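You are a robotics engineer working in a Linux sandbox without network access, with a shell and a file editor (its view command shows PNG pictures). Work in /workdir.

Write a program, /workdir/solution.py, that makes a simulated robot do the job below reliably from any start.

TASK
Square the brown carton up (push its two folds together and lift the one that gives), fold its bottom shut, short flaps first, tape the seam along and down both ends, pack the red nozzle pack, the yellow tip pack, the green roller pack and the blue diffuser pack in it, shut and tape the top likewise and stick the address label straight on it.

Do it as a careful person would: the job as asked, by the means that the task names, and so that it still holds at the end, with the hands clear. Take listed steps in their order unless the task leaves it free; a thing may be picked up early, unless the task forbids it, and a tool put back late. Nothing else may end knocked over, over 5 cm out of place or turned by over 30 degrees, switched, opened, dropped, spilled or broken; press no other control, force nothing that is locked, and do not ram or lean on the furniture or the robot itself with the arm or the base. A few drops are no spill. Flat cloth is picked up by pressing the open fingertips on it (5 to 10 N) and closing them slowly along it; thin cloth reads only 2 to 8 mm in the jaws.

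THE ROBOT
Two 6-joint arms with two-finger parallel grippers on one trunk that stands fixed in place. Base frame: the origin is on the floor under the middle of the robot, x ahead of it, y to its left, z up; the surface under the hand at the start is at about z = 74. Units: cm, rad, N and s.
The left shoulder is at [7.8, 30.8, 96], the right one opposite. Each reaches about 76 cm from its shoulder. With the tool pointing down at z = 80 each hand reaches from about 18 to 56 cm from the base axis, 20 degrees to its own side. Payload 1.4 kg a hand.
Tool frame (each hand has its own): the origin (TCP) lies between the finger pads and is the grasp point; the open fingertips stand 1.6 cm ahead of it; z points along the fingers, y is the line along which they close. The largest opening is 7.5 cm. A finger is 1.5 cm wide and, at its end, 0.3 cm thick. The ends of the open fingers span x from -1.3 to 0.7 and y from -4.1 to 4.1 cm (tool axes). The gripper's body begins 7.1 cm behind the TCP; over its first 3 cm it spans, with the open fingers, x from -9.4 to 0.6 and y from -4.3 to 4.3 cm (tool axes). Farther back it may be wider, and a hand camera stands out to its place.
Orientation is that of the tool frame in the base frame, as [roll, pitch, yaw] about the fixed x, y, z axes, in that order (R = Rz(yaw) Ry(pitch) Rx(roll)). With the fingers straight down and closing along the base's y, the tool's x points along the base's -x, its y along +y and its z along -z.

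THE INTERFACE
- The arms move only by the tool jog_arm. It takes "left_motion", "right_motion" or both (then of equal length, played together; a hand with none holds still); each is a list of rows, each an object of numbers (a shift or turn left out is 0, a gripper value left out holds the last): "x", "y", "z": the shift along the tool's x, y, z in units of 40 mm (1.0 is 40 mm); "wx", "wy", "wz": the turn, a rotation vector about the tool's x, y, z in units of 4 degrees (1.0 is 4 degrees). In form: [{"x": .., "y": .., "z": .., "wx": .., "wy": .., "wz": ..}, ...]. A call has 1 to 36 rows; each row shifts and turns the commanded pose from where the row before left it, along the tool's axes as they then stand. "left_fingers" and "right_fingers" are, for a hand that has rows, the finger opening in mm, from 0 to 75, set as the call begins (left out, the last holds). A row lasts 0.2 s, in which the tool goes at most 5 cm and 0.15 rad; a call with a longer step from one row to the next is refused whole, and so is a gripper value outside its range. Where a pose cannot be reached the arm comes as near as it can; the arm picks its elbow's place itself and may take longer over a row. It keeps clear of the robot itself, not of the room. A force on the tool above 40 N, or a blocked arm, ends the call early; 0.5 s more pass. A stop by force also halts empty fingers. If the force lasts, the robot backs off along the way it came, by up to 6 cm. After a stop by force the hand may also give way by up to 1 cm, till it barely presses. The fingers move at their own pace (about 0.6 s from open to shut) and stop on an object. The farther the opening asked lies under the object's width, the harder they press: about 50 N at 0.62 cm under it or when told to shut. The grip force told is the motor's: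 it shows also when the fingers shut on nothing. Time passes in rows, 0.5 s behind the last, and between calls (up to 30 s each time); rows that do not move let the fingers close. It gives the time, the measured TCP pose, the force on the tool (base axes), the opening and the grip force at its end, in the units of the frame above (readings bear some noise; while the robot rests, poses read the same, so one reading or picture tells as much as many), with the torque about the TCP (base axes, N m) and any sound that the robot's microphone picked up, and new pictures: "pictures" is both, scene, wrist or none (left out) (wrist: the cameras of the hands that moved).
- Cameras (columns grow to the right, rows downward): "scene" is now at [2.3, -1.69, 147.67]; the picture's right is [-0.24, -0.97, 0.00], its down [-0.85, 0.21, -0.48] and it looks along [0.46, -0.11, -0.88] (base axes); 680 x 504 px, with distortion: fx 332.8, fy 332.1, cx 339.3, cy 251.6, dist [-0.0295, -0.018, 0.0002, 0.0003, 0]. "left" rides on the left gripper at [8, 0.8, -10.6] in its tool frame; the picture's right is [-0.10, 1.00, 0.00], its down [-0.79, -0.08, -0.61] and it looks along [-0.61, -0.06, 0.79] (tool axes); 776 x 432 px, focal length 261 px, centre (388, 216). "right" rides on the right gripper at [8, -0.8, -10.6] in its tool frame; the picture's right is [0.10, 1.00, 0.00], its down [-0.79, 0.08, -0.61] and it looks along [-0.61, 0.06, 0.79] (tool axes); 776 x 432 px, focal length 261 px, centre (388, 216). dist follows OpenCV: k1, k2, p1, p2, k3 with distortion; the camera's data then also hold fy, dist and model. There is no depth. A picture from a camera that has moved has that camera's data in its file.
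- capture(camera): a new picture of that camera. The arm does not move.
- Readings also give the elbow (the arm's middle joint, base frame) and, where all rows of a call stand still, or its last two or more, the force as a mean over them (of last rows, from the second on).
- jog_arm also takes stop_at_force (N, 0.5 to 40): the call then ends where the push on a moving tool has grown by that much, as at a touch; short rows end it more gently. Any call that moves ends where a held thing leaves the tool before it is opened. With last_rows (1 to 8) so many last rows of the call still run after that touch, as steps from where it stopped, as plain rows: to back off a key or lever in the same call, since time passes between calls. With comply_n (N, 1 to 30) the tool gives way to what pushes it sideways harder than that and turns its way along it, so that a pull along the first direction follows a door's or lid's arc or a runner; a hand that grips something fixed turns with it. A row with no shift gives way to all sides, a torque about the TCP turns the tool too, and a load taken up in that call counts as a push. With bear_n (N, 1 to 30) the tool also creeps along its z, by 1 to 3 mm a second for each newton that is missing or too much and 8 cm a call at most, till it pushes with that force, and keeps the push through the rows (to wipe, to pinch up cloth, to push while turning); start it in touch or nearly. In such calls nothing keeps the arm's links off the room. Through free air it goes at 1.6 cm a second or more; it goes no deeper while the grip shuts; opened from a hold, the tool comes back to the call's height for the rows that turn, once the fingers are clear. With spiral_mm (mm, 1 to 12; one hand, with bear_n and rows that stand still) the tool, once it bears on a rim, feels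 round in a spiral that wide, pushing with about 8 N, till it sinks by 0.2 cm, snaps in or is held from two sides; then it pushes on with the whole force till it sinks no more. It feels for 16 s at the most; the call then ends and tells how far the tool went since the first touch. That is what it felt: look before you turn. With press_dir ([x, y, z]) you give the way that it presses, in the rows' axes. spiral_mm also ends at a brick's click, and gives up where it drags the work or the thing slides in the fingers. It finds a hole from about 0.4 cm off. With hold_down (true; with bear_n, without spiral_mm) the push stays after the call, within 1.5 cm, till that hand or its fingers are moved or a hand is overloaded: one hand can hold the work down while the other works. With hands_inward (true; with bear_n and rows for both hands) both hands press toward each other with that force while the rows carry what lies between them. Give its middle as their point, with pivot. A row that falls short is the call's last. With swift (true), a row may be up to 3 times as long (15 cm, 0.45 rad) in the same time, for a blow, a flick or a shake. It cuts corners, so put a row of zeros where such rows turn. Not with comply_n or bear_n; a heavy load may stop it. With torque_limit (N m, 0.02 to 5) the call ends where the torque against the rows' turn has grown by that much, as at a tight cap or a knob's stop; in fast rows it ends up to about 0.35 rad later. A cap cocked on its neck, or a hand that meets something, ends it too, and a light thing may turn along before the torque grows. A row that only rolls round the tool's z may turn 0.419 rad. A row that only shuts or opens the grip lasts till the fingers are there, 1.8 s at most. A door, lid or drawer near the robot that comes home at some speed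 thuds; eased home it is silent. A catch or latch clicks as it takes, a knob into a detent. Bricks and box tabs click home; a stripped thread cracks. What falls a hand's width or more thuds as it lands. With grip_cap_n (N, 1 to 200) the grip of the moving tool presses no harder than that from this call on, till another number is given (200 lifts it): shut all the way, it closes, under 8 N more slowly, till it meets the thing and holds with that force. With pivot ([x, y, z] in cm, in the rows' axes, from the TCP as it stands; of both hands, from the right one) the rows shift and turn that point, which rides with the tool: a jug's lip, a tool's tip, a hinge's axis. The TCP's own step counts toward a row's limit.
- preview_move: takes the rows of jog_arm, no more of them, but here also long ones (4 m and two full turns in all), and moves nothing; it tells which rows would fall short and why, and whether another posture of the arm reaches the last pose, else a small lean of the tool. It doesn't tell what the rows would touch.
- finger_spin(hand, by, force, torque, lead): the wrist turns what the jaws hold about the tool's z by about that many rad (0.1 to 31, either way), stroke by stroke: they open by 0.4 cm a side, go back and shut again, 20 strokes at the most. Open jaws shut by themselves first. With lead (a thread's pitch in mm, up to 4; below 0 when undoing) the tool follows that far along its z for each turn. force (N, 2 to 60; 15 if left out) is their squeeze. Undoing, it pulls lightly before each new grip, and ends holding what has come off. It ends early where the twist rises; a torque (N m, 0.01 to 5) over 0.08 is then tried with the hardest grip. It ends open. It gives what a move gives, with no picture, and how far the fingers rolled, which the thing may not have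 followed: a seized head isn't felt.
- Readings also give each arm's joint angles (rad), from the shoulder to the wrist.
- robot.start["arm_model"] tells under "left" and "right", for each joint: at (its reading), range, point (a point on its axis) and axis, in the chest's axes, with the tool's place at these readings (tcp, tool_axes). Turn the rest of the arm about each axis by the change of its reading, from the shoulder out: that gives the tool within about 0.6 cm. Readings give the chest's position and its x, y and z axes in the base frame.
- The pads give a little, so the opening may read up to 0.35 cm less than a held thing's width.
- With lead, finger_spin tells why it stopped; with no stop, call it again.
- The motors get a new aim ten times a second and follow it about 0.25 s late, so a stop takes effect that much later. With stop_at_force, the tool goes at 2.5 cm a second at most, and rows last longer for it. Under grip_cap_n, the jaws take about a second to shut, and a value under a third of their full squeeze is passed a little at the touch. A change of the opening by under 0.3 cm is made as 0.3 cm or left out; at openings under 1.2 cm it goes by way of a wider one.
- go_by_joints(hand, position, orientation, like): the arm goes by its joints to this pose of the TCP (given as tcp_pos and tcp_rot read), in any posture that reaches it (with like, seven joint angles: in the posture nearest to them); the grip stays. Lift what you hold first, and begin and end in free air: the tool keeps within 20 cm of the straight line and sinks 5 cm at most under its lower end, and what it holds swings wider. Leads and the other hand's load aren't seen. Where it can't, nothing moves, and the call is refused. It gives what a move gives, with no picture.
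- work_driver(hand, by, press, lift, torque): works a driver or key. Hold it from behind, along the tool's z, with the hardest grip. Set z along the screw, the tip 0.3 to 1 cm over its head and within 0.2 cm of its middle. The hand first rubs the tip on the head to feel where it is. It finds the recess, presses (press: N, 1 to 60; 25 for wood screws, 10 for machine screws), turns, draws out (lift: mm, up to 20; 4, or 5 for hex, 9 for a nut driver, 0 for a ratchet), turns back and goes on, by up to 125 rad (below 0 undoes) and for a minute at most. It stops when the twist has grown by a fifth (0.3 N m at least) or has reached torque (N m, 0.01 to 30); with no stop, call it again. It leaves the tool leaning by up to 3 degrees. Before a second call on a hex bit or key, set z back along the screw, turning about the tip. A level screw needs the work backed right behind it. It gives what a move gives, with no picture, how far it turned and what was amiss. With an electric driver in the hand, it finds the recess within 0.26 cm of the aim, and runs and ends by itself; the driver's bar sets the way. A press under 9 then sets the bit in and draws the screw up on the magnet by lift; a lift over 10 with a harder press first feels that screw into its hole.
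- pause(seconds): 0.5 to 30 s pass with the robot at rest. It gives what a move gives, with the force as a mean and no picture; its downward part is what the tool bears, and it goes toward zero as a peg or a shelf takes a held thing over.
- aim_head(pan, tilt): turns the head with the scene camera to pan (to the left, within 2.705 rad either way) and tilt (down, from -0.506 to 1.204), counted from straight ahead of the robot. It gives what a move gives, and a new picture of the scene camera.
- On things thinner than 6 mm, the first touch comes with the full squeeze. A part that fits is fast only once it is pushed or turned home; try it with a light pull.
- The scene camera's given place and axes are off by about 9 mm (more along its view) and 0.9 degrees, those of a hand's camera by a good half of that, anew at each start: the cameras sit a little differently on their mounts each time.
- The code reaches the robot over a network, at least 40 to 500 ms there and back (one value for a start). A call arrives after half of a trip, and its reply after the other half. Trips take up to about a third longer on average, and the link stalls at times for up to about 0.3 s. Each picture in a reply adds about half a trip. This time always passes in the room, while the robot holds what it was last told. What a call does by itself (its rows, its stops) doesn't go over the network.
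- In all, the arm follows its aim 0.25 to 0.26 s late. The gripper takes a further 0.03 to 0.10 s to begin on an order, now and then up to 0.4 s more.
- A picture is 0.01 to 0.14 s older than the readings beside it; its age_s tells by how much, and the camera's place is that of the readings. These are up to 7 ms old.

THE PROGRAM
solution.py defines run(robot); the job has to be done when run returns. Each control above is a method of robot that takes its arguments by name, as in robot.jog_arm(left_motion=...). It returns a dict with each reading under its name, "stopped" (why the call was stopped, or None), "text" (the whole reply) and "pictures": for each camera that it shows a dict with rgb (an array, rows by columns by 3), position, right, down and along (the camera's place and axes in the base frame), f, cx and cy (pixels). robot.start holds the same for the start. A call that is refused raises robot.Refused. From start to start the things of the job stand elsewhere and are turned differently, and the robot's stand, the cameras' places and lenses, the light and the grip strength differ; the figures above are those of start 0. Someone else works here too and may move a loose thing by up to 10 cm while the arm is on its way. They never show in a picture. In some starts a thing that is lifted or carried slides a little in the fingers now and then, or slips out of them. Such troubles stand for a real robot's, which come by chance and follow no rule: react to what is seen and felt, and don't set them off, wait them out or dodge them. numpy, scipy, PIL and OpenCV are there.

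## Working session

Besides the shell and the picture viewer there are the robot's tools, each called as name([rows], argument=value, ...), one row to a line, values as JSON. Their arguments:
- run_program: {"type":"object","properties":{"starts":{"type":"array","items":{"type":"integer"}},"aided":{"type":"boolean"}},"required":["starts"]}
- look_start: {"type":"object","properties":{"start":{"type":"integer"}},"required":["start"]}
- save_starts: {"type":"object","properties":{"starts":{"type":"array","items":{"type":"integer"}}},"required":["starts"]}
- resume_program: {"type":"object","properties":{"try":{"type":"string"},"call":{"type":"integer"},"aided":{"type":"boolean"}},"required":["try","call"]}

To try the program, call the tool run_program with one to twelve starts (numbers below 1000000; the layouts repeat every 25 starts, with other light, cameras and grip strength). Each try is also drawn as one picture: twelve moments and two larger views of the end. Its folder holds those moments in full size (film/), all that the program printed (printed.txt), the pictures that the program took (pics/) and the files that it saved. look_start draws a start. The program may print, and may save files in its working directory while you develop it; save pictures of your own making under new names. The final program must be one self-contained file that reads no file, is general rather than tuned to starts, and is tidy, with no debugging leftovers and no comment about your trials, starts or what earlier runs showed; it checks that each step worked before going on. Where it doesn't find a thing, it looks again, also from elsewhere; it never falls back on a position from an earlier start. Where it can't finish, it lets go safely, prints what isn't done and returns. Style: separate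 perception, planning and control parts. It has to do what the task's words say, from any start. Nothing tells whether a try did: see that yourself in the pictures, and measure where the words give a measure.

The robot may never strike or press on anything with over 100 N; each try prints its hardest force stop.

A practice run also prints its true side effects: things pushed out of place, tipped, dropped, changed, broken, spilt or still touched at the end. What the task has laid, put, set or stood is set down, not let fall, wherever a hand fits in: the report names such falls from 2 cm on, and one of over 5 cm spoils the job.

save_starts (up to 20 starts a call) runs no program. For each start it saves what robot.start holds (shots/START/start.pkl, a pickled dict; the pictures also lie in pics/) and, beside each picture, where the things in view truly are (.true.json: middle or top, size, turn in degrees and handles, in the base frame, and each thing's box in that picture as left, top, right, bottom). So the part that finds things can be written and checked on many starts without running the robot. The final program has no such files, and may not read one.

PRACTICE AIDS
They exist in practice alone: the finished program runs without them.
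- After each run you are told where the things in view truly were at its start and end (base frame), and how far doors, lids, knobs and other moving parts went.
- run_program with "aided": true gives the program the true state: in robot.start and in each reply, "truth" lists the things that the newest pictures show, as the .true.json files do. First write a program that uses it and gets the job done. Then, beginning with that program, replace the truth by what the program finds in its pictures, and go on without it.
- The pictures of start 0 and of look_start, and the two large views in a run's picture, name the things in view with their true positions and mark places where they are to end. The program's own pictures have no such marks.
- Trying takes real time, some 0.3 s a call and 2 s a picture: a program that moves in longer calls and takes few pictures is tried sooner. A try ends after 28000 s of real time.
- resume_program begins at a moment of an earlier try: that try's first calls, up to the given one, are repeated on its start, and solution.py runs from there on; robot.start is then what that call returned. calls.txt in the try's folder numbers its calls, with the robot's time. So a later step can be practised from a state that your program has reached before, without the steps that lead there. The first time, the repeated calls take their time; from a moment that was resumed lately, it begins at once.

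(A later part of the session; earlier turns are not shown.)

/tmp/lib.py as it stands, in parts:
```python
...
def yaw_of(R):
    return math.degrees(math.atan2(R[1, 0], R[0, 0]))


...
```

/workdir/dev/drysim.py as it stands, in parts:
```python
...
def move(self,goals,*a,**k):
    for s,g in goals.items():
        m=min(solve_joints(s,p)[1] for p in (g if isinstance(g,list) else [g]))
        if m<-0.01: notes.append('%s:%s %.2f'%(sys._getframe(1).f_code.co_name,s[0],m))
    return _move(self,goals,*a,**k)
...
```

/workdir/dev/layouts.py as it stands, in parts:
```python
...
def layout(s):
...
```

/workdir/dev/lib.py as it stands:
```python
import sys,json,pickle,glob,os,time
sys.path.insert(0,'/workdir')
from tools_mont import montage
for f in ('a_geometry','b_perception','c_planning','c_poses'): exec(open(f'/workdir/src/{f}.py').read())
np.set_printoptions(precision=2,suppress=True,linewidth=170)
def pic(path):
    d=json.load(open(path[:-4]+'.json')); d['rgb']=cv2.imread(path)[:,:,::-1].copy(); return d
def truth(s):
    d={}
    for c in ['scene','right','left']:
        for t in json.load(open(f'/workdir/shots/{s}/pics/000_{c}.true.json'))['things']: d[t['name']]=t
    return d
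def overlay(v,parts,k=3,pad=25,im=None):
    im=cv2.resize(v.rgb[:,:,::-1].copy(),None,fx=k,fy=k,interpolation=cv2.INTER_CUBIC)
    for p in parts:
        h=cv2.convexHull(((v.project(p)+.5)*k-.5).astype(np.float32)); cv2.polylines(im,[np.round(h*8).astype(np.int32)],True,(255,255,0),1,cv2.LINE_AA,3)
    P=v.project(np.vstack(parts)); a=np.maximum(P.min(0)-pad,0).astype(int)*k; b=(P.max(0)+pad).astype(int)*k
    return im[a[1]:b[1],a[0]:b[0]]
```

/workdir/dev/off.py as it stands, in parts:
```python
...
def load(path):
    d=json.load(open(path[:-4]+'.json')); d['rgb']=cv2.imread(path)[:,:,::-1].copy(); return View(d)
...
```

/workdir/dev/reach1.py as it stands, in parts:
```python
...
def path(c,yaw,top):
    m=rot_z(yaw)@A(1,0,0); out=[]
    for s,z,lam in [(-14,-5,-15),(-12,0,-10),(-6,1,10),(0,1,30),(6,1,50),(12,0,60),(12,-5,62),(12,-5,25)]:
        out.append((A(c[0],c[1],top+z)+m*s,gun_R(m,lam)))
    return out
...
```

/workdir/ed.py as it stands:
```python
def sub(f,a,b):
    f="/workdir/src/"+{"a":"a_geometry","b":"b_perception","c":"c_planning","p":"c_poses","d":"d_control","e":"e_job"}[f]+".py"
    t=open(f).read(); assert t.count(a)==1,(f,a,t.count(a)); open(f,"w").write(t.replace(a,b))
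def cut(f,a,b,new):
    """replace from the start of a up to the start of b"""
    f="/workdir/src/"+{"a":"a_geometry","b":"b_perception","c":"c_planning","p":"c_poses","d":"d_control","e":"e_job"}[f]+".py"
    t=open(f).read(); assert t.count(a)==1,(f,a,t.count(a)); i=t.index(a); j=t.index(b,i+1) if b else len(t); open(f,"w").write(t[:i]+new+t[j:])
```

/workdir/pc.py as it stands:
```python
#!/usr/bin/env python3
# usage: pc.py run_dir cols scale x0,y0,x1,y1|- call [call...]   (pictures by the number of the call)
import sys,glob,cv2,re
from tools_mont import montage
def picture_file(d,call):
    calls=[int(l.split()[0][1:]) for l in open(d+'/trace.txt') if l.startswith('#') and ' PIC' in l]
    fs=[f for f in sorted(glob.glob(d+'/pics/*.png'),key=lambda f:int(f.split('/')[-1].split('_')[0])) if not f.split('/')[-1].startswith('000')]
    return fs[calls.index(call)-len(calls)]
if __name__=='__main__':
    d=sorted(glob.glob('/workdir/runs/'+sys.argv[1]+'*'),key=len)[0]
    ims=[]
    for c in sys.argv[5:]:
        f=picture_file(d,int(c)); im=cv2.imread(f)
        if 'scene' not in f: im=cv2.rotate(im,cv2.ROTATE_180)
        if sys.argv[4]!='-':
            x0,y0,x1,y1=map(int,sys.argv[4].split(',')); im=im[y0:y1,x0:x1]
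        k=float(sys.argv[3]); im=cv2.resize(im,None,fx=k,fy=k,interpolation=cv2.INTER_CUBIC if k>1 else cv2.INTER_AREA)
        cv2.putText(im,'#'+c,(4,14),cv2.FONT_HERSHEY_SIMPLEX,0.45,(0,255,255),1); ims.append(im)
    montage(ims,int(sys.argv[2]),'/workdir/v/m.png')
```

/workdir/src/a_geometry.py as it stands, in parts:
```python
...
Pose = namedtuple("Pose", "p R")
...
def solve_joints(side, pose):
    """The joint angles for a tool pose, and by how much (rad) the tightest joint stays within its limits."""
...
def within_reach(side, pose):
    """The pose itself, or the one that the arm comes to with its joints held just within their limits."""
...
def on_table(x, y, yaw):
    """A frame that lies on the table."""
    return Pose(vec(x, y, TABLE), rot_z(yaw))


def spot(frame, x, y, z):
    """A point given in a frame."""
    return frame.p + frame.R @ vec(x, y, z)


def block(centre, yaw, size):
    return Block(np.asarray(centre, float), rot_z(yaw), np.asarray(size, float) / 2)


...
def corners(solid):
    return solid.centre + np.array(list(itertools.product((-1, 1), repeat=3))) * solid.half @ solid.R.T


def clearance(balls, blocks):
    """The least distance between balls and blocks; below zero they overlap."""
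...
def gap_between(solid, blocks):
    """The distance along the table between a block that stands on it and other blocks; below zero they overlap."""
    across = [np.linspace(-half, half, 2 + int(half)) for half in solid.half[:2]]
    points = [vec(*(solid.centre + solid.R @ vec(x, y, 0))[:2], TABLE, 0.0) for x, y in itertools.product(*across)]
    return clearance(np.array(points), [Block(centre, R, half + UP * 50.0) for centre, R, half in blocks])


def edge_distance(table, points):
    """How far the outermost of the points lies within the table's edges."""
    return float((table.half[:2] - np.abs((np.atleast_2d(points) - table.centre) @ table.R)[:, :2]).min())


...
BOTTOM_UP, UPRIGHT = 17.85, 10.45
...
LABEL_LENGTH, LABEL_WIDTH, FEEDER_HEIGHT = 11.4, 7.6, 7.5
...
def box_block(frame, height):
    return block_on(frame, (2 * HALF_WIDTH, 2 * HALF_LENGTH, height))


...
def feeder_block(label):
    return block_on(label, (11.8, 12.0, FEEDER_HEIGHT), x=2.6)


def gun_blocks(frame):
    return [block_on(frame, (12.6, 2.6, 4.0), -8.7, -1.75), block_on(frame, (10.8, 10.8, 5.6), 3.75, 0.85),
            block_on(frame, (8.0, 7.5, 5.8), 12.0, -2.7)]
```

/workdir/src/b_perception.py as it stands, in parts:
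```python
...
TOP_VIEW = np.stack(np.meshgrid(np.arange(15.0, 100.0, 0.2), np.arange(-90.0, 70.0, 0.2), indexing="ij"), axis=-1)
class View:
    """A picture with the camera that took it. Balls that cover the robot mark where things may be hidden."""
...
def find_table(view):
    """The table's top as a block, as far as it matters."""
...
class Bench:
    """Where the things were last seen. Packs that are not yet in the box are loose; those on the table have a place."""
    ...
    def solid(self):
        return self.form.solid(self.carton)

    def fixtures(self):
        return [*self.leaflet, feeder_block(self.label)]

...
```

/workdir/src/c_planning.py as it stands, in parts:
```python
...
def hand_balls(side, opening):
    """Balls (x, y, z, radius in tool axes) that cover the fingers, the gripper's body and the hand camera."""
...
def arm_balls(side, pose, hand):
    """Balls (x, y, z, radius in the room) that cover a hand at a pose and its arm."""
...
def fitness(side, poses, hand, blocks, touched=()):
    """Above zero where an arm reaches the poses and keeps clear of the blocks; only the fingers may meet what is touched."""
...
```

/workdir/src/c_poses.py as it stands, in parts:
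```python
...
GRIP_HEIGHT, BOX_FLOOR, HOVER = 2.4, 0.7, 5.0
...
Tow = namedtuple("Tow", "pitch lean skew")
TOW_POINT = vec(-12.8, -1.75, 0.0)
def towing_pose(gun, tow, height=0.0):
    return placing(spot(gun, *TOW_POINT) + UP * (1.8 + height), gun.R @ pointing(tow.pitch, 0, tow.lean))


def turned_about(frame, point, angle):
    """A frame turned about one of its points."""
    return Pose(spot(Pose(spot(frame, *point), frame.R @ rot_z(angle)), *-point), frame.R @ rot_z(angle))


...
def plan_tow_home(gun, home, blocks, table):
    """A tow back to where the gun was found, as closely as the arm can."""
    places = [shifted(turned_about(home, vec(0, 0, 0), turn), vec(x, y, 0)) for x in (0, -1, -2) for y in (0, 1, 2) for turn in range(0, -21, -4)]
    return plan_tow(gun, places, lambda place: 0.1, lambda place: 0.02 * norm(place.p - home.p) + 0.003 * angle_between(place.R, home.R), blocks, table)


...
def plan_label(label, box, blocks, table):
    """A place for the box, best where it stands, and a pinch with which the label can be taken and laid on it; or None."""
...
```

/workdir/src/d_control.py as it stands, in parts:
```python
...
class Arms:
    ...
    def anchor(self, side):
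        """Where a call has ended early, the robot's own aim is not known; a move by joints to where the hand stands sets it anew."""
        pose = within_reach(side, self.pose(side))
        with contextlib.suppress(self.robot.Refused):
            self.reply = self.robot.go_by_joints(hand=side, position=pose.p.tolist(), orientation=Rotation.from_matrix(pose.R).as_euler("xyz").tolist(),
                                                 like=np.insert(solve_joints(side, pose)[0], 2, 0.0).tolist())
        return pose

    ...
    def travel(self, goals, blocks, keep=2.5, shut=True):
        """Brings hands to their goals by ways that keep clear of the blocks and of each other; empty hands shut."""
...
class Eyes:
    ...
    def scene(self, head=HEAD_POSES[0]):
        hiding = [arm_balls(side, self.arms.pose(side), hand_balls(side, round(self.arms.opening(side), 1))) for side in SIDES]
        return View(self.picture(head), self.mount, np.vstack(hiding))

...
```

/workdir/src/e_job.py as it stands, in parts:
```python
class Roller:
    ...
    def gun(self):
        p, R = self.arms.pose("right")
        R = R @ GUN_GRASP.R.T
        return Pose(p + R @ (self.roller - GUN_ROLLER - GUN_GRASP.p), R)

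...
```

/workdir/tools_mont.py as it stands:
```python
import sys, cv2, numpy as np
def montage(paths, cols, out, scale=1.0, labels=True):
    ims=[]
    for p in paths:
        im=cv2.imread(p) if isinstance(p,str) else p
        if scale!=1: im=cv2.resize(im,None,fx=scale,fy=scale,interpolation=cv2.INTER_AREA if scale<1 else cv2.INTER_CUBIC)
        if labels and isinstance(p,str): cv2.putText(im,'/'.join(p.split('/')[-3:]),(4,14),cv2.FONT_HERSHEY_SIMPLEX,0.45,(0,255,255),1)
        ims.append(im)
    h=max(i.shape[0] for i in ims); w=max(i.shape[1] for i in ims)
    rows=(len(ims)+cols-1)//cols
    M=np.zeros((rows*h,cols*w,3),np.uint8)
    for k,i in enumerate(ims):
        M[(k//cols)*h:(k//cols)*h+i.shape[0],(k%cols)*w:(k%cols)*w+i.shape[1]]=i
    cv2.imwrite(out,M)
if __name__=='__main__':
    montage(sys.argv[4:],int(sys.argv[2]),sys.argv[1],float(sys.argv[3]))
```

View /workdir/v/m.png

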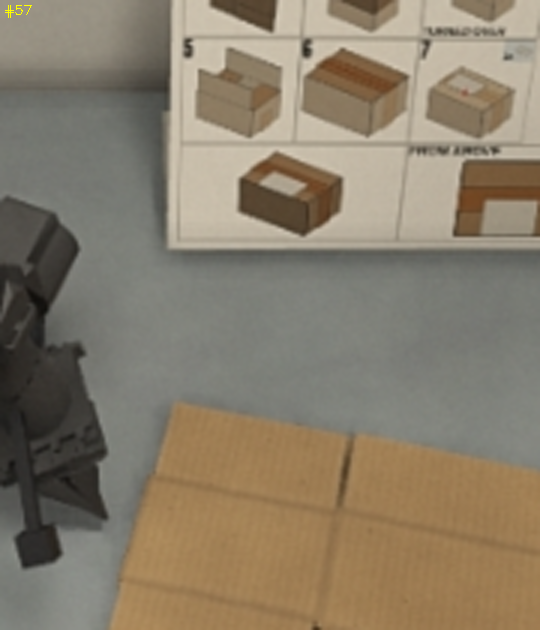

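```bash
cd /workdir && ./pc.py 108_start4 2 3 215,130,375,290 54 57; cd dev; python3 - <<'E'
from lib import *
log=pickle.load(open('../runs/108_start4/log.pkl','rb'))
x=[e for e in log if e[0]==58][0][3]
P=Pose(np.array(x['left_tcp_pos']),Rotation.from_euler('xyz',x['left_tcp_rot']).as_matrix())
B=arm_balls('left',P,hand_balls('left',0.0)); f=feeder_block(on_table(59,13,0))
d=[clearance(b[None],[f]) for b in B]
for i in np.argsort(d)[:4]: print(i,B[i].round(1),round(d[i],1))
print(x['left_wrist_torque'],x['left_contact_force'],corners(f).min(0),corners(f).max(0))
print([t for t in truth(4).values() if 'label' in t['name']])
E
```

```text
117 [53.7 10.8 81.9  0. ] 2.0
102 [54.1  9.  82.9  0. ] 2.2
106 [52.4 10.1 83.9  1.5] 2.5
101 [54.5  7.1 84.   0. ] 2.8
[0.97, -1.26, 0.78] [-8.8, 3.0, 13.7] [55.7  7.  74. ] [67.5 19.  81.5]
[{'name': 'address label', 'centre': [59.0, 13.0, 81.5], 'size': [7.6, 11.4, 0.0], 'yaw': -90.0, 'tilt': 0, 'foot_top_z': [81.4, 81.6], 'box': [342, 270, 394, 317]}, {'name': 'label feeder', 'centre': [61.6, 13.0, 77.7], 'size': [12.0, 11.8, 7.5], 'yaw': -90.0, 'tilt': 0, 'foot_top_z': [74.0, 81.5], 'box': [332, 251, 406, 325]}]
```

View /workdir/v/m.png

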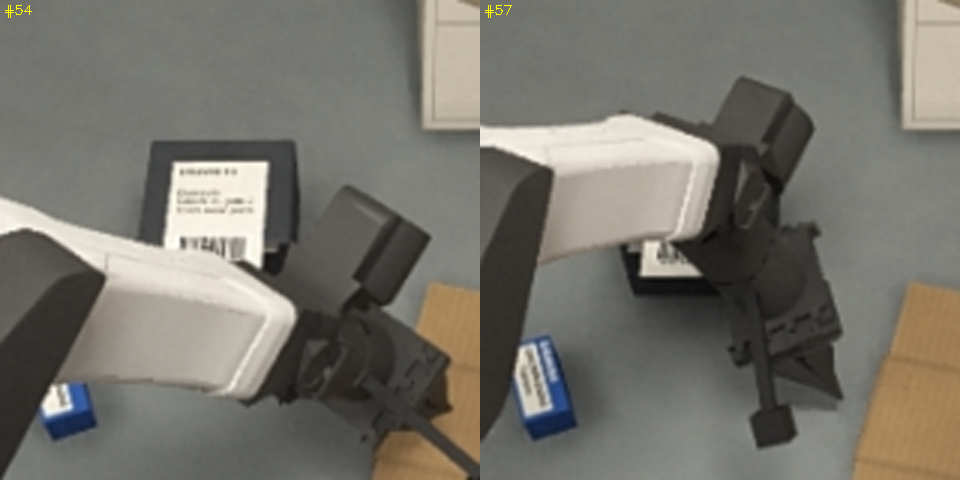

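```bash
cd /workdir && sed -n '/^class Bench/,/^def /p' src/*.py; sed -n '/^def plan_label/,/^def /p' src/c_poses.py; grep -n "feeder_block" src/*.py dev/layouts.py dev/drysim.py | cut -c1-160
```

```text
class Bench:
    """Where the things were last seen. Packs that are not yet in the box are loose; those on the table have a place."""

    def __init__(self):
        self.table = self.label = self.gun = self.carton = None
        self.form, self.leaflet, self.packs, self.loose = FLAT, [], {}, list(PACKS)

    def solid(self):
        return self.form.solid(self.carton)

    def fixtures(self):
        return [*self.leaflet, feeder_block(self.label)]

    def blocks(self, *without):
        """The blocks that all things take, but for those named."""
        if self.carton is None:
            return [block((60.0, 0.0, TABLE + 5.0), 0.0, (80.0, 180.0, 10.0))]
        things = {"carton": [self.solid()], "gun": gun_blocks(self.gun) if self.gun else [],
                  **{name: [pack_block(pack)] for name, pack in self.packs.items()}}
        return self.fixtures() + [part for name, parts in things.items() if name not in without for part in parts]


# =====================================================================================================================
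# Planning: what the hands would hit, ways that keep clear of it, and the hands' poses for each step of the job.
# =====================================================================================================================

TABLE_BLOCK = block((70.0, 0.0, TABLE - 10.0), 0.0, (110.0, 200.0, 20.0))
ROBOT_BLOCKS = [block((0.0, 0.0, STAND_TOP - 20.0), 0.0, (2 * STAND_FRONT + 1.0, 95.0, 41.0)),
                block((-2.5, 0.0, 120.0), 0.0, (12.0, 12.0, 70.0))]
PARKED = {side: Pose(vec(20.0, -50.0 * INWARD[side], 98.0), pointing(10, -55 * INWARD[side])) for side in SIDES}


def other(side):
def plan_label(label, box, blocks, table):
    """A place for the box, best where it stands, and a pinch with which the label can be taken and laid on it; or None."""
    def rate(option):
        place, pinch = option
        solid = box_block(place, UPRIGHT)
        taking = [label_pose(label, pinch, along, height) for along, height in ((LABEL_OVERLAP, 0), (-2.5, 0), (-6, 5))]
        laying = [laying_pose(place, pinch, back, height) for back, height in ((0, 1.2), (0, 7), (7, 3))]
        margin = min(reach_margin("left", *taking, *laying), 0.1 + edge_distance(table, corners(solid)) / 30)
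        if margin < 0:
            return margin
        margin = min(margin, fitness("left", taking, hand_balls("left", 3.0), [solid], blocks),
                     fitness("left", laying, hand_balls("left", 0.0), blocks, [solid]) + 0.05, gap_between(solid, blocks) / 15)
        return margin if margin < 0 or place is box or holdable(*place.p[:2], yaw_of(place.R)) else -1.0

    @functools.lru_cache(maxsize=None)
    def holdable(*place):
        frame = on_table(*place)
        return plan_holds([shifted(frame, UP * shut_form(UPRIGHT).firm)] * 2, LEVEL_HOLDS, box_block(frame, UPRIGHT), blocks, 0.02)

    pinches = [Pinch(*values) for values in itertools.product((0, -10, 10, -20, 20, -30, 30), (14, 20, 26), (1, -1))]
    places = [box] + [on_table(box.p[0] + x, y, yaw) for x in (-6, -3, 0) for y in range(-24, 13, 3) for yaw in (0, 15, 30, 45)]
    return best_of(list(itertools.product(places, pinches)), rate,
                   lambda option: 0.001 * (abs(option[1].swing) + 2 * abs(option[1].dip - 18)) + 0.002 * norm(option[0].p - box.p)
                   + 0.08 * (option[0] is not box))


def plan_dab(box, blocks):
src/a_geometry.py:302:def feeder_block(label):
src/b_perception.py:454:        return [*self.leaflet, feeder_block(self.label)]
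```

```bash
cd /workdir && grep -c REFUSED runs/108_start*/trace.txt; grep -m2 REFUSED runs/108_start4/trace.txt | cut -c1-250; f() { sed -E 's/ g[0-9.]+//g; s/move<//; s/picture<scene<find<//; s/\| (red|yellow|green|blue)=[^|]*//g; s/ F\[[^]]*\]//g' | cut -c1-170; }; awk '/STEP 13/{f=1} f' runs/108_start5/trace.txt | f | head -12; grep "find_gun\|tow_gun" runs/108_start5/trace.txt | grep -v "<travel\|<settle\|PIC\|grip" | f | head -20; python3 - <<'E'
import sys; sys.path.insert(0,'dev')
from lib import *
st=pickle.load(open('runs/108_start5/states.pkl','rb'))[13][2]
print(st[1]['bench'][1]['leaflet'], st[1]['job'][1]['gun_home'])
E
```

```text
runs/108_start0/trace.txt:0
runs/108_start1/trace.txt:0
runs/108_start12/trace.txt:0
runs/108_start16/trace.txt:0
runs/108_start2/trace.txt:0
runs/108_start4/trace.txt:7
runs/108_start5/trace.txt:0
runs/108_start6/trace.txt:0
REFUSED anchor<move<go<tape_second_end it found no way there; nothing moved
REFUSED anchor<move<go<tape_second_end it found no way there; nothing moved
=== STEP 13 putting the tape gun back at call 488
--- attempt return_gun at call 488
TROUBLE the gun cannot be put back @ return_gun < attempt
#489 1116 free_hands L[20.9 49.6 97.4] R[20. -50.6 98.2]
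#490 1116 travel<park<free_hands L[20.5 49.9 97.7] R[20. -50.3 98. ]
#491 1116 see_things PIC
    find_gun  [ 53.8 -34.4  59.9] misfit 0.04 seen 0.94
    find_label  [67.  13.4 -8.7] misfit 0.01 seen 0.99
#492 1116 see_carton PIC
    find_carton  [43.  -9.7 64.9] misfit 0.03 seen 0.74
TROUBLE the gun cannot be put back @ return_gun < attempt
#493 1118 free_hands L[20.8 49.8 97.5] R[19.9 -50.6 98. ]
    find_gun  [ 56.7 -42.5  14.8] misfit 0.02 seen 0.95
    find_gun  [ 56.7 -42.5  14.5] misfit 0.02 seen 0.95
#175 427 tow_gun<take_gun<tape R[44.6 -47.7 77.6]
#177 432 tow_gun<take_gun<tape R[48. -47. 77.6] | gun=[54.9 -35.6 77. ],52,t2
#179 434 tow_gun<take_gun<tape R[48.2 -46.6 77.6]
#181 437 tow_gun<take_gun<tape R[48.2 -46.5 82.2]
    find_gun  [ 54.9 -35.1  52.7] misfit 0.03 seen 0.94
    find_gun  [ 54.4 -34.5  56.5] misfit 0.03 seen 0.94
    find_gun  [ 53.8 -34.4  59.9] misfit 0.04 seen 0.94
    find_gun  [ 53.8 -34.3  59.9] misfit 0.04 seen 0.94
    find_gun  [ 53.8 -34.4  59.9] misfit 0.04 seen 0.94
('@list', [('@nt', 'Block', [('@np', [88.88324567938696, -22.565888447805893, 87.5], (3,)), ('@np', [[0.9998476951563913, -0.01745240643728351, 0.0], [0.01745240643728351, 0.9998476951563913, 0.0], [0.0, 0.0, 1.0]], (3, 3)), ('@np', [10.0, 21.0, 13.5], (3,))])]) ('@nt', 'Pose', [('@np', [56.678508942308895, -42.46396169960122, 74.0], (3,)), ('@np', [[0.9669098448777563, -0.2551183095712127, 0.0], [0.2551183095712127, 0.9669098448777563, 0.0], [0.0, 0.0, 1.0]], (3, 3))])
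```

```bash
cd /workdir/dev && cat > t_home.py <<'E'
from layouts import *
L=layout(5); gun=on_table(53.8,-34.4,59.9); home=on_table(56.7,-42.5,14.8); box=box_block(on_table(43,-9.7,65),UPRIGHT)
blocks=[L['leaflet'],feeder_block(L['label']),box]
print(plan_tow_home(gun,home,blocks,L['table']) is not None,[round(gap_between(p,blocks),1) for p in gun_blocks(gun)])
for tow in [Tow(p,l,s) for p in (10,25,40) for l in (0,-12) for s in (0,-20)]:
    print(tow,[round(fitness("right", [towing_pose(f, tow, h) for h in (0.0, HOVER)], hand_balls("right", 5.5), blocks),2) for f in (turned_about(gun,TOW_POINT,tow.skew),home)],solve_joints('right',towing_pose(gun,tow))[0])
E
python3 t_home.py
```

```text
True [np.float64(15.4), np.float64(3.5), np.float64(8.7)]
Tow(pitch=10, lean=0, skew=0) [0.15, 0.15] [-0.34  0.91  1.32  0.88  1.4  -1.38]
Tow(pitch=10, lean=0, skew=-20) [0.15, 0.15] [-0.34  0.91  1.32  0.88  1.4  -1.38]
Tow(pitch=10, lean=-12, skew=0) [0.15, 0.15] [-0.32  0.74  1.68  0.49  1.44 -1.37]
Tow(pitch=10, lean=-12, skew=-20) [0.15, 0.15] [-0.32  0.74  1.68  0.49  1.44 -1.37]
Tow(pitch=25, lean=0, skew=0) [0.15, 0.15] [-0.45  0.89  1.38  0.84  1.14 -1.48]
Tow(pitch=25, lean=0, skew=-20) [0.15, 0.15] [-0.45  0.89  1.38  0.84  1.14 -1.48]
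Tow(pitch=25, lean=-12, skew=0) [0.15, 0.15] [-0.44  0.72  1.72  0.45  1.15 -1.48]
Tow(pitch=25, lean=-12, skew=-20) [0.15, 0.15] [-0.44  0.72  1.72  0.45  1.15 -1.48]
Tow(pitch=40, lean=0, skew=0) [0.15, 0.15] [-0.55  0.93  1.37  0.86  0.87 -1.6 ]
Tow(pitch=40, lean=0, skew=-20) [0.15, 0.15] [-0.55  0.93  1.37  0.86  0.87 -1.6 ]
Tow(pitch=40, lean=-12, skew=0) [0.15, 0.15] [-0.55  0.77  1.69  0.48  0.87 -1.6 ]
Tow(pitch=40, lean=-12, skew=-20) [0.15, 0.15] [-0.55  0.77  1.69  0.48  0.87 -1.6 ]
```

```bash
cd /workdir/dev && cat >> lib.py <<'E'
def load_state(run,key):
    def full(x):
        if not isinstance(x, tuple): return x
        if x[0] == "@form": return globals()[x[1][0]](*x[1][1]) if len(x[1]) > 1 else globals()[x[1][0]]
        if x[0] == "@nt": return globals()[x[1]](*[full(v) for v in x[2]])
        if x[0] == "@np": return np.array(x[1], float).reshape(x[2])
        if x[0] == "@dict": return {k: full(v) for k, v in x[1].items()}
        return {"@list": list, "@tuple": tuple}[x[0]](full(v) for v in x[1])
    st=full(pickle.load(open(f'/workdir/runs/{run}/states.pkl','rb'))[key][2]); b=Bench(); vars(b).update(st['bench']); return b,st['job']
E
python3 - <<'E'
from lib import *
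b,j=load_state('108_start5',13); gun,home=b.gun,j['gun_home']; blocks=b.blocks('gun')
print(plan_tow_home(gun,home,blocks,b.table) is not None, b.table, b.packs, gun.p,yaw_of(gun.R))
print([round(gap_between(p,blocks),1) for p in gun_blocks(gun)],edge_distance(b.table,corners(gun_blocks(home)[1])), b.solid().half)
E
```

```text
False Block(centre=array([60.,  4., 74.]), R=array([[ 1., -0.,  0.],
       [ 0.,  1.,  0.],
       [ 0.,  0.,  1.]]), half=array([32. , 45.4,  0. ])) {} [ 54.42 -34.46  74.  ] 56.507664741861
[np.float64(15.5), np.float64(4.7), np.float64(9.8)] -5.884345178708607 [ 7.85 11.35  5.22]
```

```bash
cd /workdir/dev && python3 - <<'E'
from layouts import *
import re
for r in sorted(glob.glob('../runs/10[78]_start*')):
    n=int(r.split('start')[1]); b,j=load_state(r[8:],1); T=layout(n%25)['table']
    f=lambda t:'x %.0f..%.0f y %.0f..%.0f yaw %.0f'%(t.centre[0]-t.half[0],t.centre[0]+t.half[0],t.centre[1]-t.half[1],t.centre[1]+t.half[1],yaw_of(t.R))
    print(r[8:],f(b.table),'|',f(T))
E
sed -n '/^def find_table/,/^def find_leaf/p' ../src/b_perception.py; cd ..; ./pc.py 108_start5 1 1 - 6
```

```text
107_start0 x 33..92 y -90..35 yaw 0 | x 33..113 y -89..35 yaw 0
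107_start12 x 33..92 y -90..40 yaw 0 | x 33..113 y -84..40 yaw 0
107_start2 x 28..92 y -86..45 yaw 0 | x 28..108 y -80..44 yaw 0
107_start3 x 28..92 y -90..35 yaw 0 | x 28..108 y -89..35 yaw 0
107_start4 x 23..92 y -84..45 yaw 0 | x 25..105 y -80..44 yaw 0
107_start7 x 28..92 y -90..35 yaw 0 | x 31..111 y -87..37 yaw 0
108_start0 x 33..92 y -90..35 yaw 0 | x 33..113 y -89..35 yaw 0
108_start1 x 33..92 y -85..45 yaw 0 | x 33..113 y -79..45 yaw 0
108_start12 x 33..92 y -90..40 yaw 0 | x 33..113 y -84..40 yaw 0
108_start16 x 38..92 y -84..45 yaw 0 | x 38..118 y -79..45 yaw 0
108_start2 x 28..92 y -86..45 yaw 0 | x 28..108 y -80..44 yaw 0
108_start4 x 23..92 y -84..45 yaw 0 | x 25..105 y -80..44 yaw 0
108_start5 x 28..92 y -41..49 yaw 0 | x 29..109 y -72..52 yaw 0
108_start6 x 33..92 y -90..35 yaw 0 | x 35..115 y -86..38 yaw 0
def find_table(view):
    """The table's top as a block, as far as it matters."""
    _, strength, light = view.tones
    bare = view.from_above((strength < 0.13) & (np.abs(light + 0.05) < 0.27), TABLE) > 0.5
    bare = cv2.morphologyEx((bare & (TOP_VIEW[..., 0] > 18.5) & (TOP_VIEW[..., 0] < 72)).astype(np.uint8), cv2.MORPH_OPEN, np.ones((7, 7)))
    count, names = cv2.connectedComponents(bare)
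    middle = np.bincount(names[(TOP_VIEW[..., 0] > 40) & (np.abs(TOP_VIEW[..., 1] + 15) < 35)], minlength=count)
    (x, y), (depth, length), yaw = cv2.minAreaRect(TOP_VIEW[names == 1 + middle[1:].argmax()].astype(np.float32))
    depth, length = (depth, length) if abs(wrap(yaw, 180)) < 45 else (length, depth)
    return block_on(on_table(x, y, wrap(yaw, 90)), (depth + 20.0, length, 0.0), x=10.0)


def find_leaflet(view, table):
```

View /workdir/v/m.png

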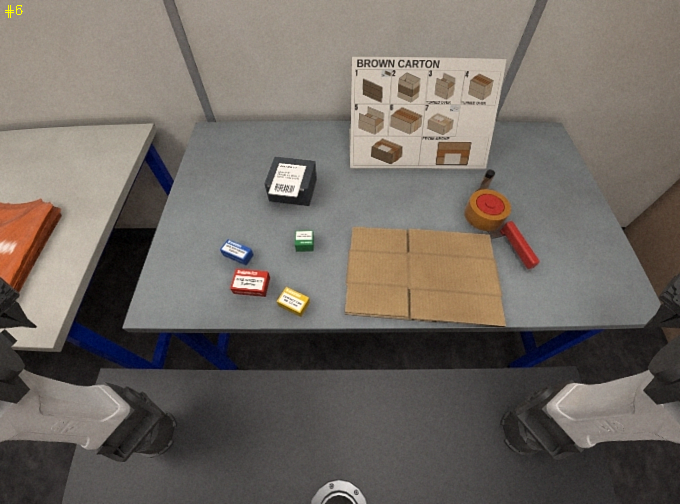

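```bash
cd /workdir && grep -n "^TOP_VIEW" src/*.py | cut -c1-200; PYTHONPATH=/workdir python3 - <<'E'
from ed import sub,cut
sub('b','''    middle = np.bincount(names[(TOP_VIEW[..., 0] > 40) & (np.abs(TOP_VIEW[..., 1] + 15) < 35)], minlength=count)
    (x, y), (depth, length), yaw = cv2.minAreaRect(TOP_VIEW[names == 1 + middle[1:].argmax()].astype(np.float32))''',
'''    before_robot = np.bincount(names[(TOP_VIEW[..., 0] > 40) & (np.abs(TOP_VIEW[..., 1] + 20) < 42)], minlength=count)
    (x, y), (depth, length), yaw = cv2.minAreaRect(TOP_VIEW[(names > 0) & (before_robot[names] > 250)].astype(np.float32))''')
sub('a','def gun_blocks(frame):','''def label_block(label):
    """The label, which stands out over the feeder's front."""
    return block(spot(label, 0, 0, FEEDER_HEIGHT), yaw_of(label.R), (LABEL_LENGTH + 0.6, LABEL_WIDTH + 2.5, 1.5))


def gun_blocks(frame):''')
sub('b','''    def fixtures(self):
        return [*self.leaflet, feeder_block(self.label)]''','''    def fixtures(self, *without):
        return [*self.leaflet, feeder_block(self.label)] + [label_block(self.label)] * ("label" not in without)''')
sub('e','plan_label(bench.label, bench.carton, bench.fixtures(), bench.table)','plan_label(bench.label, bench.carton, bench.fixtures("label"), bench.table)')
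cut('d','    def anchor(self, side):','    def move(self, goals','''    def anchor(self, side):
        """Where a call has ended early, the robot's own aim is not known; a move by joints to where the hand stands sets it anew.
        If that is refused here, the hand is adrift till the end of its next travel."""
        pose = within_reach(side, self.pose(side))
        self.adrift.add(side)
        with contextlib.suppress(self.robot.Refused):
            self.reply = self.robot.go_by_joints(hand=side, position=pose.p.tolist(), orientation=Rotation.from_matrix(pose.R).as_euler("xyz").tolist(),
                                                 like=np.insert(solve_joints(side, pose)[0], 2, 0.0).tolist())
            self.adrift.remove(side)
        return pose

''')
sub('d','''        self.heard = ""

    def pose''','''        self.heard, self.adrift = "", set()

    def pose''')
sub('d','''"a hand fell short on its way")
''','''"a hand fell short on its way")
        for side in self.adrift & set(goals):
            self.aim[side] = self.anchor(side)
            self.move({side: goals[side]})
''')
E
cd dev; python3 - <<'E'
from layouts import *
for r in sorted(glob.glob('../runs/10[78]_start*')):
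    b,j=load_state(r[8:],1)
    st=pickle.load(open(r+'/states.pkl','rb'))[1][2]; mount=np.array(st[1]['eyes'][1]['mount'][1])
    p=sorted(glob.glob(r+'/pics/*scene.png'))[5]
    f=lambda t:'x %.0f..%.0f y %.0f..%.0f yaw %.0f'%(t.centre[0]-t.half[0],t.centre[0]+t.half[0],t.centre[1]-t.half[1],t.centre[1]+t.half[1],yaw_of(t.R))
    print(r[8:],p[-14:],f(b.table),'|',f(find_table(View(pic(p),mount))))
E
```

```text
src/b_perception.py:12:TOP_VIEW = np.stack(np.meshgrid(np.arange(15.0, 100.0, 0.2), np.arange(-90.0, 70.0, 0.2), indexing="ij"), axis=-1)
107_start0 /006_scene.png x 33..92 y -90..35 yaw 0 | x 33..92 y -90..35 yaw 0
107_start12 /007_scene.png x 33..92 y -90..40 yaw 0 | x 33..92 y -90..40 yaw 0
107_start2 /006_scene.png x 28..92 y -86..45 yaw 0 | x 28..92 y -86..45 yaw 0
107_start3 /006_scene.png x 28..92 y -90..35 yaw 0 | x 28..92 y -90..35 yaw 0
107_start4 /006_scene.png x 23..92 y -84..45 yaw 0 | x 23..92 y -84..45 yaw 0
107_start7 /006_scene.png x 28..92 y -90..35 yaw 0 | x 28..92 y -90..35 yaw 0
108_start0 /006_scene.png x 33..92 y -90..35 yaw 0 | x 33..92 y -90..35 yaw 0
108_start1 /006_scene.png x 33..92 y -85..45 yaw 0 | x 33..92 y -85..45 yaw 0
108_start12 /007_scene.png x 33..92 y -90..40 yaw 0 | x 33..92 y -90..40 yaw 0
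108_start16 /006_scene.png x 38..92 y -84..45 yaw 0 | x 38..92 y -84..45 yaw 0
108_start2 /006_scene.png x 28..92 y -86..45 yaw 0 | x 28..92 y -86..45 yaw 0
108_start4 /006_scene.png x 23..92 y -84..45 yaw 0 | x 23..92 y -84..45 yaw 0
108_start5 /006_scene.png x 28..92 y -41..49 yaw 0 | x 28..92 y -90..49 yaw 0
108_start6 /006_scene.png x 33..92 y -90..35 yaw 0 | x 33..92 y -90..35 yaw 0
```

```bash
cd /workdir && f() { sed -E 's/ g[0-9.]+//g; s/move<//; s/picture<scene<find<//; s/\| (red|yellow|green|blue|gun)=[^|]*//g; s/<tape//g; s/fold_flap<fold_long_flaps/ff/; s/<fold//' | cut -c1-150; }; awk '/STEP 3/{f=1} /TROUBLE a long/{f=0} f' runs/108_start2/trace.txt | awk '/attempt fold_long/{f=1} f' | grep -v "<travel\|<settle\|PIC\|_gun\|squeeze_along" | f | awk 'NR<=60'
```

```text
--- attempt fold_long_flaps at call 107
    find_carton  [43.5 -3.9 -6.3 93.7 93.  -4.5 -0.7] misfit 0.01 seen 0.97
    find_carton  [43.6 -8.3 59.2 89.7 90.6 -4.5 -1.1] misfit 0.02 seen 0.92
    find_carton  [43.4 -8.2 59.3 90.2 90.3 -4.  -2.8] misfit 0.02 seen 0.94
#121 299 ff L[46.6 -2.2 98.3] F[3 4 4] R[38.4 -16.6 90.2] F[-3 -4 1] | bB=27
#122 300 ff L[45.3 -3.7 97. ] F[4 0 4] R[38.4 -16.6 90.2] F[-2 -3 -1] | bB=44
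#123 301 ff L[45.1 -3.8 96.8] F[5 2 8] R[38.3 -16.6 90.2] F[-1 -4 1]
#124 302 ff L[45.5 -3.8 96.5] F[4 5 8] R[38.3 -16.8 90.2] F[-3 -4 0]
#125 304 ff L[45.5 -4. 96.5] F[4 7 7] R[38.3 -16.8 90.2] F[-3 -7 0]
#126 304 ff L[45.5 -4.3 96.5] F[4 8 6] R[38.2 -16.6 90.2] F[-7 -6 -1] | C=[38.5 -14.8 86.6],-34,t90
#127 306 ff L[45.7 -4.5 96.1] F[3 7 10] R[38. -16.6 90. ] F[-5 -7 0] | bB=52
#128 307 ff L[45.5 -4.8 95.8] F[3 9 9] R[38. -16.5 90. ] F[-4 -6 0] | bB=60
#129 308 ff L[45.5 -5. 95.7] F[6 8 8] R[37.9 -16.5 90.1] F[-3 -8 0] | bB=64
#130 309 ff L[45.8 -5. 95.1] F[1 8 14] R[37.9 -16.6 90. ] F[-4 -6 2] | bB=69
#131 310 ff L[45.8 -5.2 95.1] F[2 10 14] R[38. -16.6 90. ] F[-4 -6 2]
#132 317 pause<ff
#133 321 ff L[49.4 3.2 98.6] F[0 0 -1] R[37.1 -19.3 90.4] F[0 1 0] | C=[37.4 -16.7 86.6],-34,t90 | bB=39
    find_carton  [ 42.2 -10.7  56.2  94.7  94.9  39.5  -0.5] misfit 0.03 seen 0.94
    find_carton  [ 42.4 -10.8  56.6  92.7  93.3  40.2   3.5] misfit 0.02 seen 0.85
#138 334 ff L[46.3 -2.8 90.1] F[3 3 -1] R[38.3 -16.6 98.1] F[2 -2 6] | C=[37.6 -16. 86.8],-34,t91 | fB=18
#139 335 ff L[46.4 -2.8 90.1] F[4 2 0] R[39.1 -15.3 97.4] F[-7 -7 0] | fB=30
#140 336 ff L[46.4 -2.7 90.1] F[1 2 0] R[39. -15. 96.9] F[2 -1 5]
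#141 337 ff L[46.6 -2.4 90.2] F[6 2 -1] R[38.4 -15. 95.8] F[0 -4 4] | C=[37.9 -15.5 86.6],-35,t90 | bT=4
#142 338 ff L[46.6 -2.5 90.4] F[3 6 -2] R[38.5 -14.8 95.8] F[-8 -8 4]
#143 339 ff L[46.7 -2.6 90.5] F[4 7 0] R[38.8 -14.4 95.8] F[-4 -7 5] | fB=38
#144 340 ff L[46.7 -2.5 90.5] F[2 7 0] R[39.3 -13.8 94.5] F[-1 -5 7] | fB=65
#145 342 ff L[46.8 -2.4 90.5] F[3 4 2] R[39.2 -13.9 93.4] F[-3 -3 14] | fB=90
#146 343 ff L[46.7 -2.5 90.6] F[3 5 1] R[39.7 -13.5 93.4] F[-8 -5 11]
#147 349 pause<ff
#148 353 ff L[48.6 0.3 90.3] F[-1 0 1] R[34.7 -21.8 99.5] F[2 0 1] | C=[38.2 -16.3 86.6],-35,t90 | fB=53
    find_carton  [ 43.1 -10.3  55.3  91.5  95.4  40.7  55.8] misfit 0.01 seen 0.92
=== STEP 4 taping its bottom at call 149
--- attempt tape at call 149
    find_carton  [ 42.9 -10.2  55.3  95.9  94.9  40.9  55.4] misfit 0.02 seen 0.96
#172 405 go R[61.2 -22.1 110.5] F[-1 0 -4]
    find_roller  [-1.4  0.2 -0.   6. ] misfit 0.07 seen 0.82
    find_carton  [ 43.2 -10.1  54.7  90.2  90.2  53.1  54.3] misfit 0.04 seen 0.75
#178 414 hold_flaps L[39.9 -8.3 98.2] F[1 -3 2] | bB=44 | fB=58
#179 416 hold_flaps L[40. -7.8 96.5] F[0 0 6] | bB=53 | fB=73 | bT=1
#180 418 hold_flaps L[39.8 -7.6 95.2] F[1 -2 16] | bB=69 | fB=84
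#181 420 hold_flaps L[39.8 -7.6 94.6] F[-2 2 18] | bB=83 | fB=89
TROUBLE the long flaps do not go down @ hold_flaps < tape
#182 423 free_hands L[40.4 -7.6 96.3] F[0 0 4] R[61.2 -22.2 110.7] F[2 0 -2] | bB=53 | fB=78
    find_label  [68.1  3.  12.4] misfit 0.01 seen 0.99
    find_pack red (41.5,37.1,94)(8.0, 5.4, 3.0) misfit 0.00 seen 0.94
    find_pack yellow (47.9,28.1,136)(6.2, 4.2, 2.8) misfit 0.00 seen 0.96
    find_pack green (51.1,38.3,2)(4.6, 4.6, 3.2) misfit 0.06 seen 0.84
    find_pack blue (35.3,28.3,138)(7.2, 3.6, 3.0) misfit 0.01 seen 0.92
    find_carton  [42.8 -9.3 55.2 90.4 90.2 46.8 60.1] misfit 0.02 seen 0.95
    find_carton  [42.8 -9.2 54.9 91.7 90.2 46.7 60.6] misfit 0.03 seen 0.95
#198 470 ff L[44.9 -4.1 97.1] F[0 2 1] R[37.7 -16.7 91.5] F[-1 -2 -1] | C=[37.7 -14.4 86.6],-38,t90 | bB=47
#199 471 ff L[44.5 -4.7 96.7] F[0 5 1] R[37.7 -16.7 91.5] F[-1 -1 -1] | bB=58
#200 472 ff L[44.4 -4.9 96.3] F[0 2 4] R[37.6 -16.8 91.2] F[0 -1 -2] | bB=64
#201 474 ff L[44.2 -5.1 95.5] F[0 3 7] R[37.5 -17. 91.2] F[0 0 0] | bB=75
#202 475 ff L[44.4 -5.5 95.2] F[0 2 11] R[37.3 -17.2 90.8] F[-2 0 1] | C=[37.6 -15. 86.6],-38,t90 | bB=80
#203 476 ff L[44.5 -6.4 94.4] F[-2 3 12] R[37.4 -17.4 90.7] F[0 0 0] | bB=90
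#204 483 pause<ff
#205 487 ff L[49.7 2.2 98.8] F[-1 0 -1] R[35.4 -19.9 90.5] F[1 -1 0] | bB=53
    find_carton  [43.1 -9.4 52.  89.6 88.8 55.3 61.5] misfit 0.03 seen 0.95
    find_carton  [43.3 -9.5 51.7 89.9 89.8 56.6 -0.1] misfit 0.01 seen 0.83
```

```bash
cd /workdir && f() { sed -E 's/ g[0-9.]+//g; s/move<//; s/picture<scene<find<//; s/\| (red|yellow|green|blue|gun)=[^|]*//g; s/<tape//g; s/fold_flap<fold_long_flaps/ff/; s/<fold//' | cut -c1-150; }; for s in 2 6; do grep -B9 "TROUBLE a long" runs/108_start$s/trace.txt | f; done; grep -B32 "TROUBLE the tape does not stick" runs/108_start6/trace.txt | grep "hold_flaps\|find_" | f; cd dev; n=$(grep -B1 "TROUBLE the tape does not stick" ../runs/108_start6/trace.txt | head -1 | sed 's/#//; s/ .*//'); python3 t_rol.py 108_start6 $((n-23)) $n
```

```text
#212 502 ff L[47.5 -1.8 89.9] F[-2 0 1] R[39.7 -14.1 96.2] F[-2 -1 0] | fB=56
#213 503 ff L[47.5 -2. 90. ] F[-2 0 -2] R[40.5 -12.8 95.3] F[1 -1 2] | C=[37.6 -15. 86.6],-38,t90 | fB=66
#214 505 ff L[48. -1.7 90.1] F[1 -1 0] R[40.5 -12.8 94.2] F[2 1 5] | fB=79
#215 506 ff L[48.3 -1.4 90. ] F[1 -2 2] R[40.5 -12.7 93.2] F[1 -2 13] | fB=90
#216 507 ff L[47.8 -1.8 90. ] F[2 0 0] R[40.8 -12.3 93.2] F[-2 -3 12] | C=[38. -14.4 86.6],-38,t90 | bT=6 | fT=-5
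#217 514 pause<ff
#218 517 ff L[50.3 1.1 90.2] F[-2 0 -1] R[34.7 -20.4 99.6] F[1 1 0] | C=[39. -15.4 86.6],-38,t90 | fB=53 | bT=1
#219 517 see_carton PIC | fT=-1
    find_carton  [44.  -9.5 52.6 90.7 90.7 54.9  0. ] misfit 0.01 seen 0.92
TROUBLE a long flap has sprung back @ fold_long_flaps < tape
#749 1640 ff L[50.3 5.4 82.8] F[-3 2 1] R[45.7 -7. 89.4] F[4 3 4] | bT=57
#750 1642 ff L[50.5 5.6 82.7] F[-3 0 1] R[45.8 -6.7 88.4] F[6 3 4] | bT=66
#751 1643 ff L[50.6 5.7 82.7] F[0 0 0] R[45.9 -6.3 87.1] F[4 2 5] | bT=79
#752 1644 ff L[51. 6.1 82.7] F[-4 0 2] R[45.8 -6.6 86. ] F[1 0 12] | bT=90
#753 1646 ff L[50.7 5.6 82.8] F[0 0 0] R[45.8 -6.4 86. ] F[1 -2 12]
#754 1652 pause<ff
#755 1656 ff L[52.2 8.6 82.7] F[-1 0 0] R[41.4 -15. 92.2] F[3 2 1] | bT=53
#756 1656 see_carton PIC
    find_carton  [47.1 -3.5 67.5 90.5 88.2 58.8 -1.9] misfit 0.01 seen 0.90
TROUBLE a long flap has sprung back @ fold_long_flaps < tape
    find_carton  [ 47.2  -3.   58.8   2.4 -12.9   3.4   6.5] misfit 0.06 seen 0.58
#683 1498 hold_flaps L[43.8 -1.1 90.7] F[0 0 0]
#684 1500 hold_flaps L[43.7 -0.3 88.8] F[4 1 8]
#685 1502 hold_flaps L[40.9 1.9 83. ] F[1 2 6] | lT=125 | bT=30
#686 1504 hold_flaps L[40.9 1.9 82.8] F[0 2 10] | fT=56
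#687 1505 grip<hold_flaps L[41.2 2.4 82.8] F[0 2 13]
    find_carton  [45.6 -4.4 66.9] misfit 0.04 seen 0.66
108_start6
689 0.7 -14.0 -3.7 | off 0.5 1.1 0.1 | l-12 r-1 y10  
690 0.8 -14.2 -3.7 | off 0.6 0.9 0.0 | l-11 r-2 y10  
691 -0.5 -12.1 -4.5 | off 0.3 0.0 -0.2 | l-12 r-1 y10  
692 -0.3 -11.8 -4.4 | off 0.3 0.1 -0.0 | l-11 r-2 y10  
693 -0.2 -11.8 -4.0 | off 0.4 0.1 -0.1 | l-11 r-2 y10  
694 -0.1 -11.9 -2.7 | off 0.5 -0.0 -0.1 | l-11 r-2 y10  
695 0.1 -11.9 -1.6 | off 0.6 -0.1 -0.1 | l-11 r-2 y10  
696 0.4 -12.4 -0.8 | off 0.6 0.8 0.1 | l-11 r-1 y9  
697 -0.5 -13.5 -3.8 | off 0.6 0.7 -0.1 | l-11 r-1 y9  
698 -0.7 -13.0 -4.5 | off 0.6 1.0 0.0 | l-12 r-1 y9  
699 -1.5 -12.0 -4.3 | off 0.3 -0.1 -0.1 | l-11 r-1 y10  
700 -1.5 -11.9 -4.3 | off 0.3 0.0 -0.0 | l-11 r-1 y10  
701 -1.5 -12.0 -3.9 | off 0.4 -0.1 -0.2 | l-11 r-1 y10  
702 -1.5 -12.0 -2.6 | off 0.4 -0.1 -0.1 | l-11 r-1 y10  
703 -1.4 -11.9 -1.6 | off 0.4 0.0 -0.1 | l-11 r-1 y10  
704 -0.9 -12.4 -0.7 | off 0.5 0.7 0.0 | l-11 r-1 y9  
705 1.2 -13.0 -3.8 | off 0.3 0.6 0.1 | l-11 r-1 y10  
706 1.4 -13.2 -3.8 | off 0.4 0.5 -0.1 | l-11 r-1 y10  
707 1.0 -11.4 -4.5 | off 0.4 0.1 -0.1 | l-11 r-2 y9  
708 1.1 -11.4 -4.5 | off 0.4 0.2 -0.0 | l-11 r-2 y9  
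709 0.9 -11.6 -4.0 | off 0.4 -0.2 -0.2 | l-11 r-1 y9  
710 0.8 -11.7 -2.9 | off 0.3 -0.2 -0.3 | l-10 r-1 y9  
711 0.8 -11.7 -1.8 | off 0.3 -0.3 -0.2 | l-10 r-1 y9  
712 1.6 -12.1 -0.9 | off 0.5 0.6 -0.2 | l-11 r-1 y9  
```

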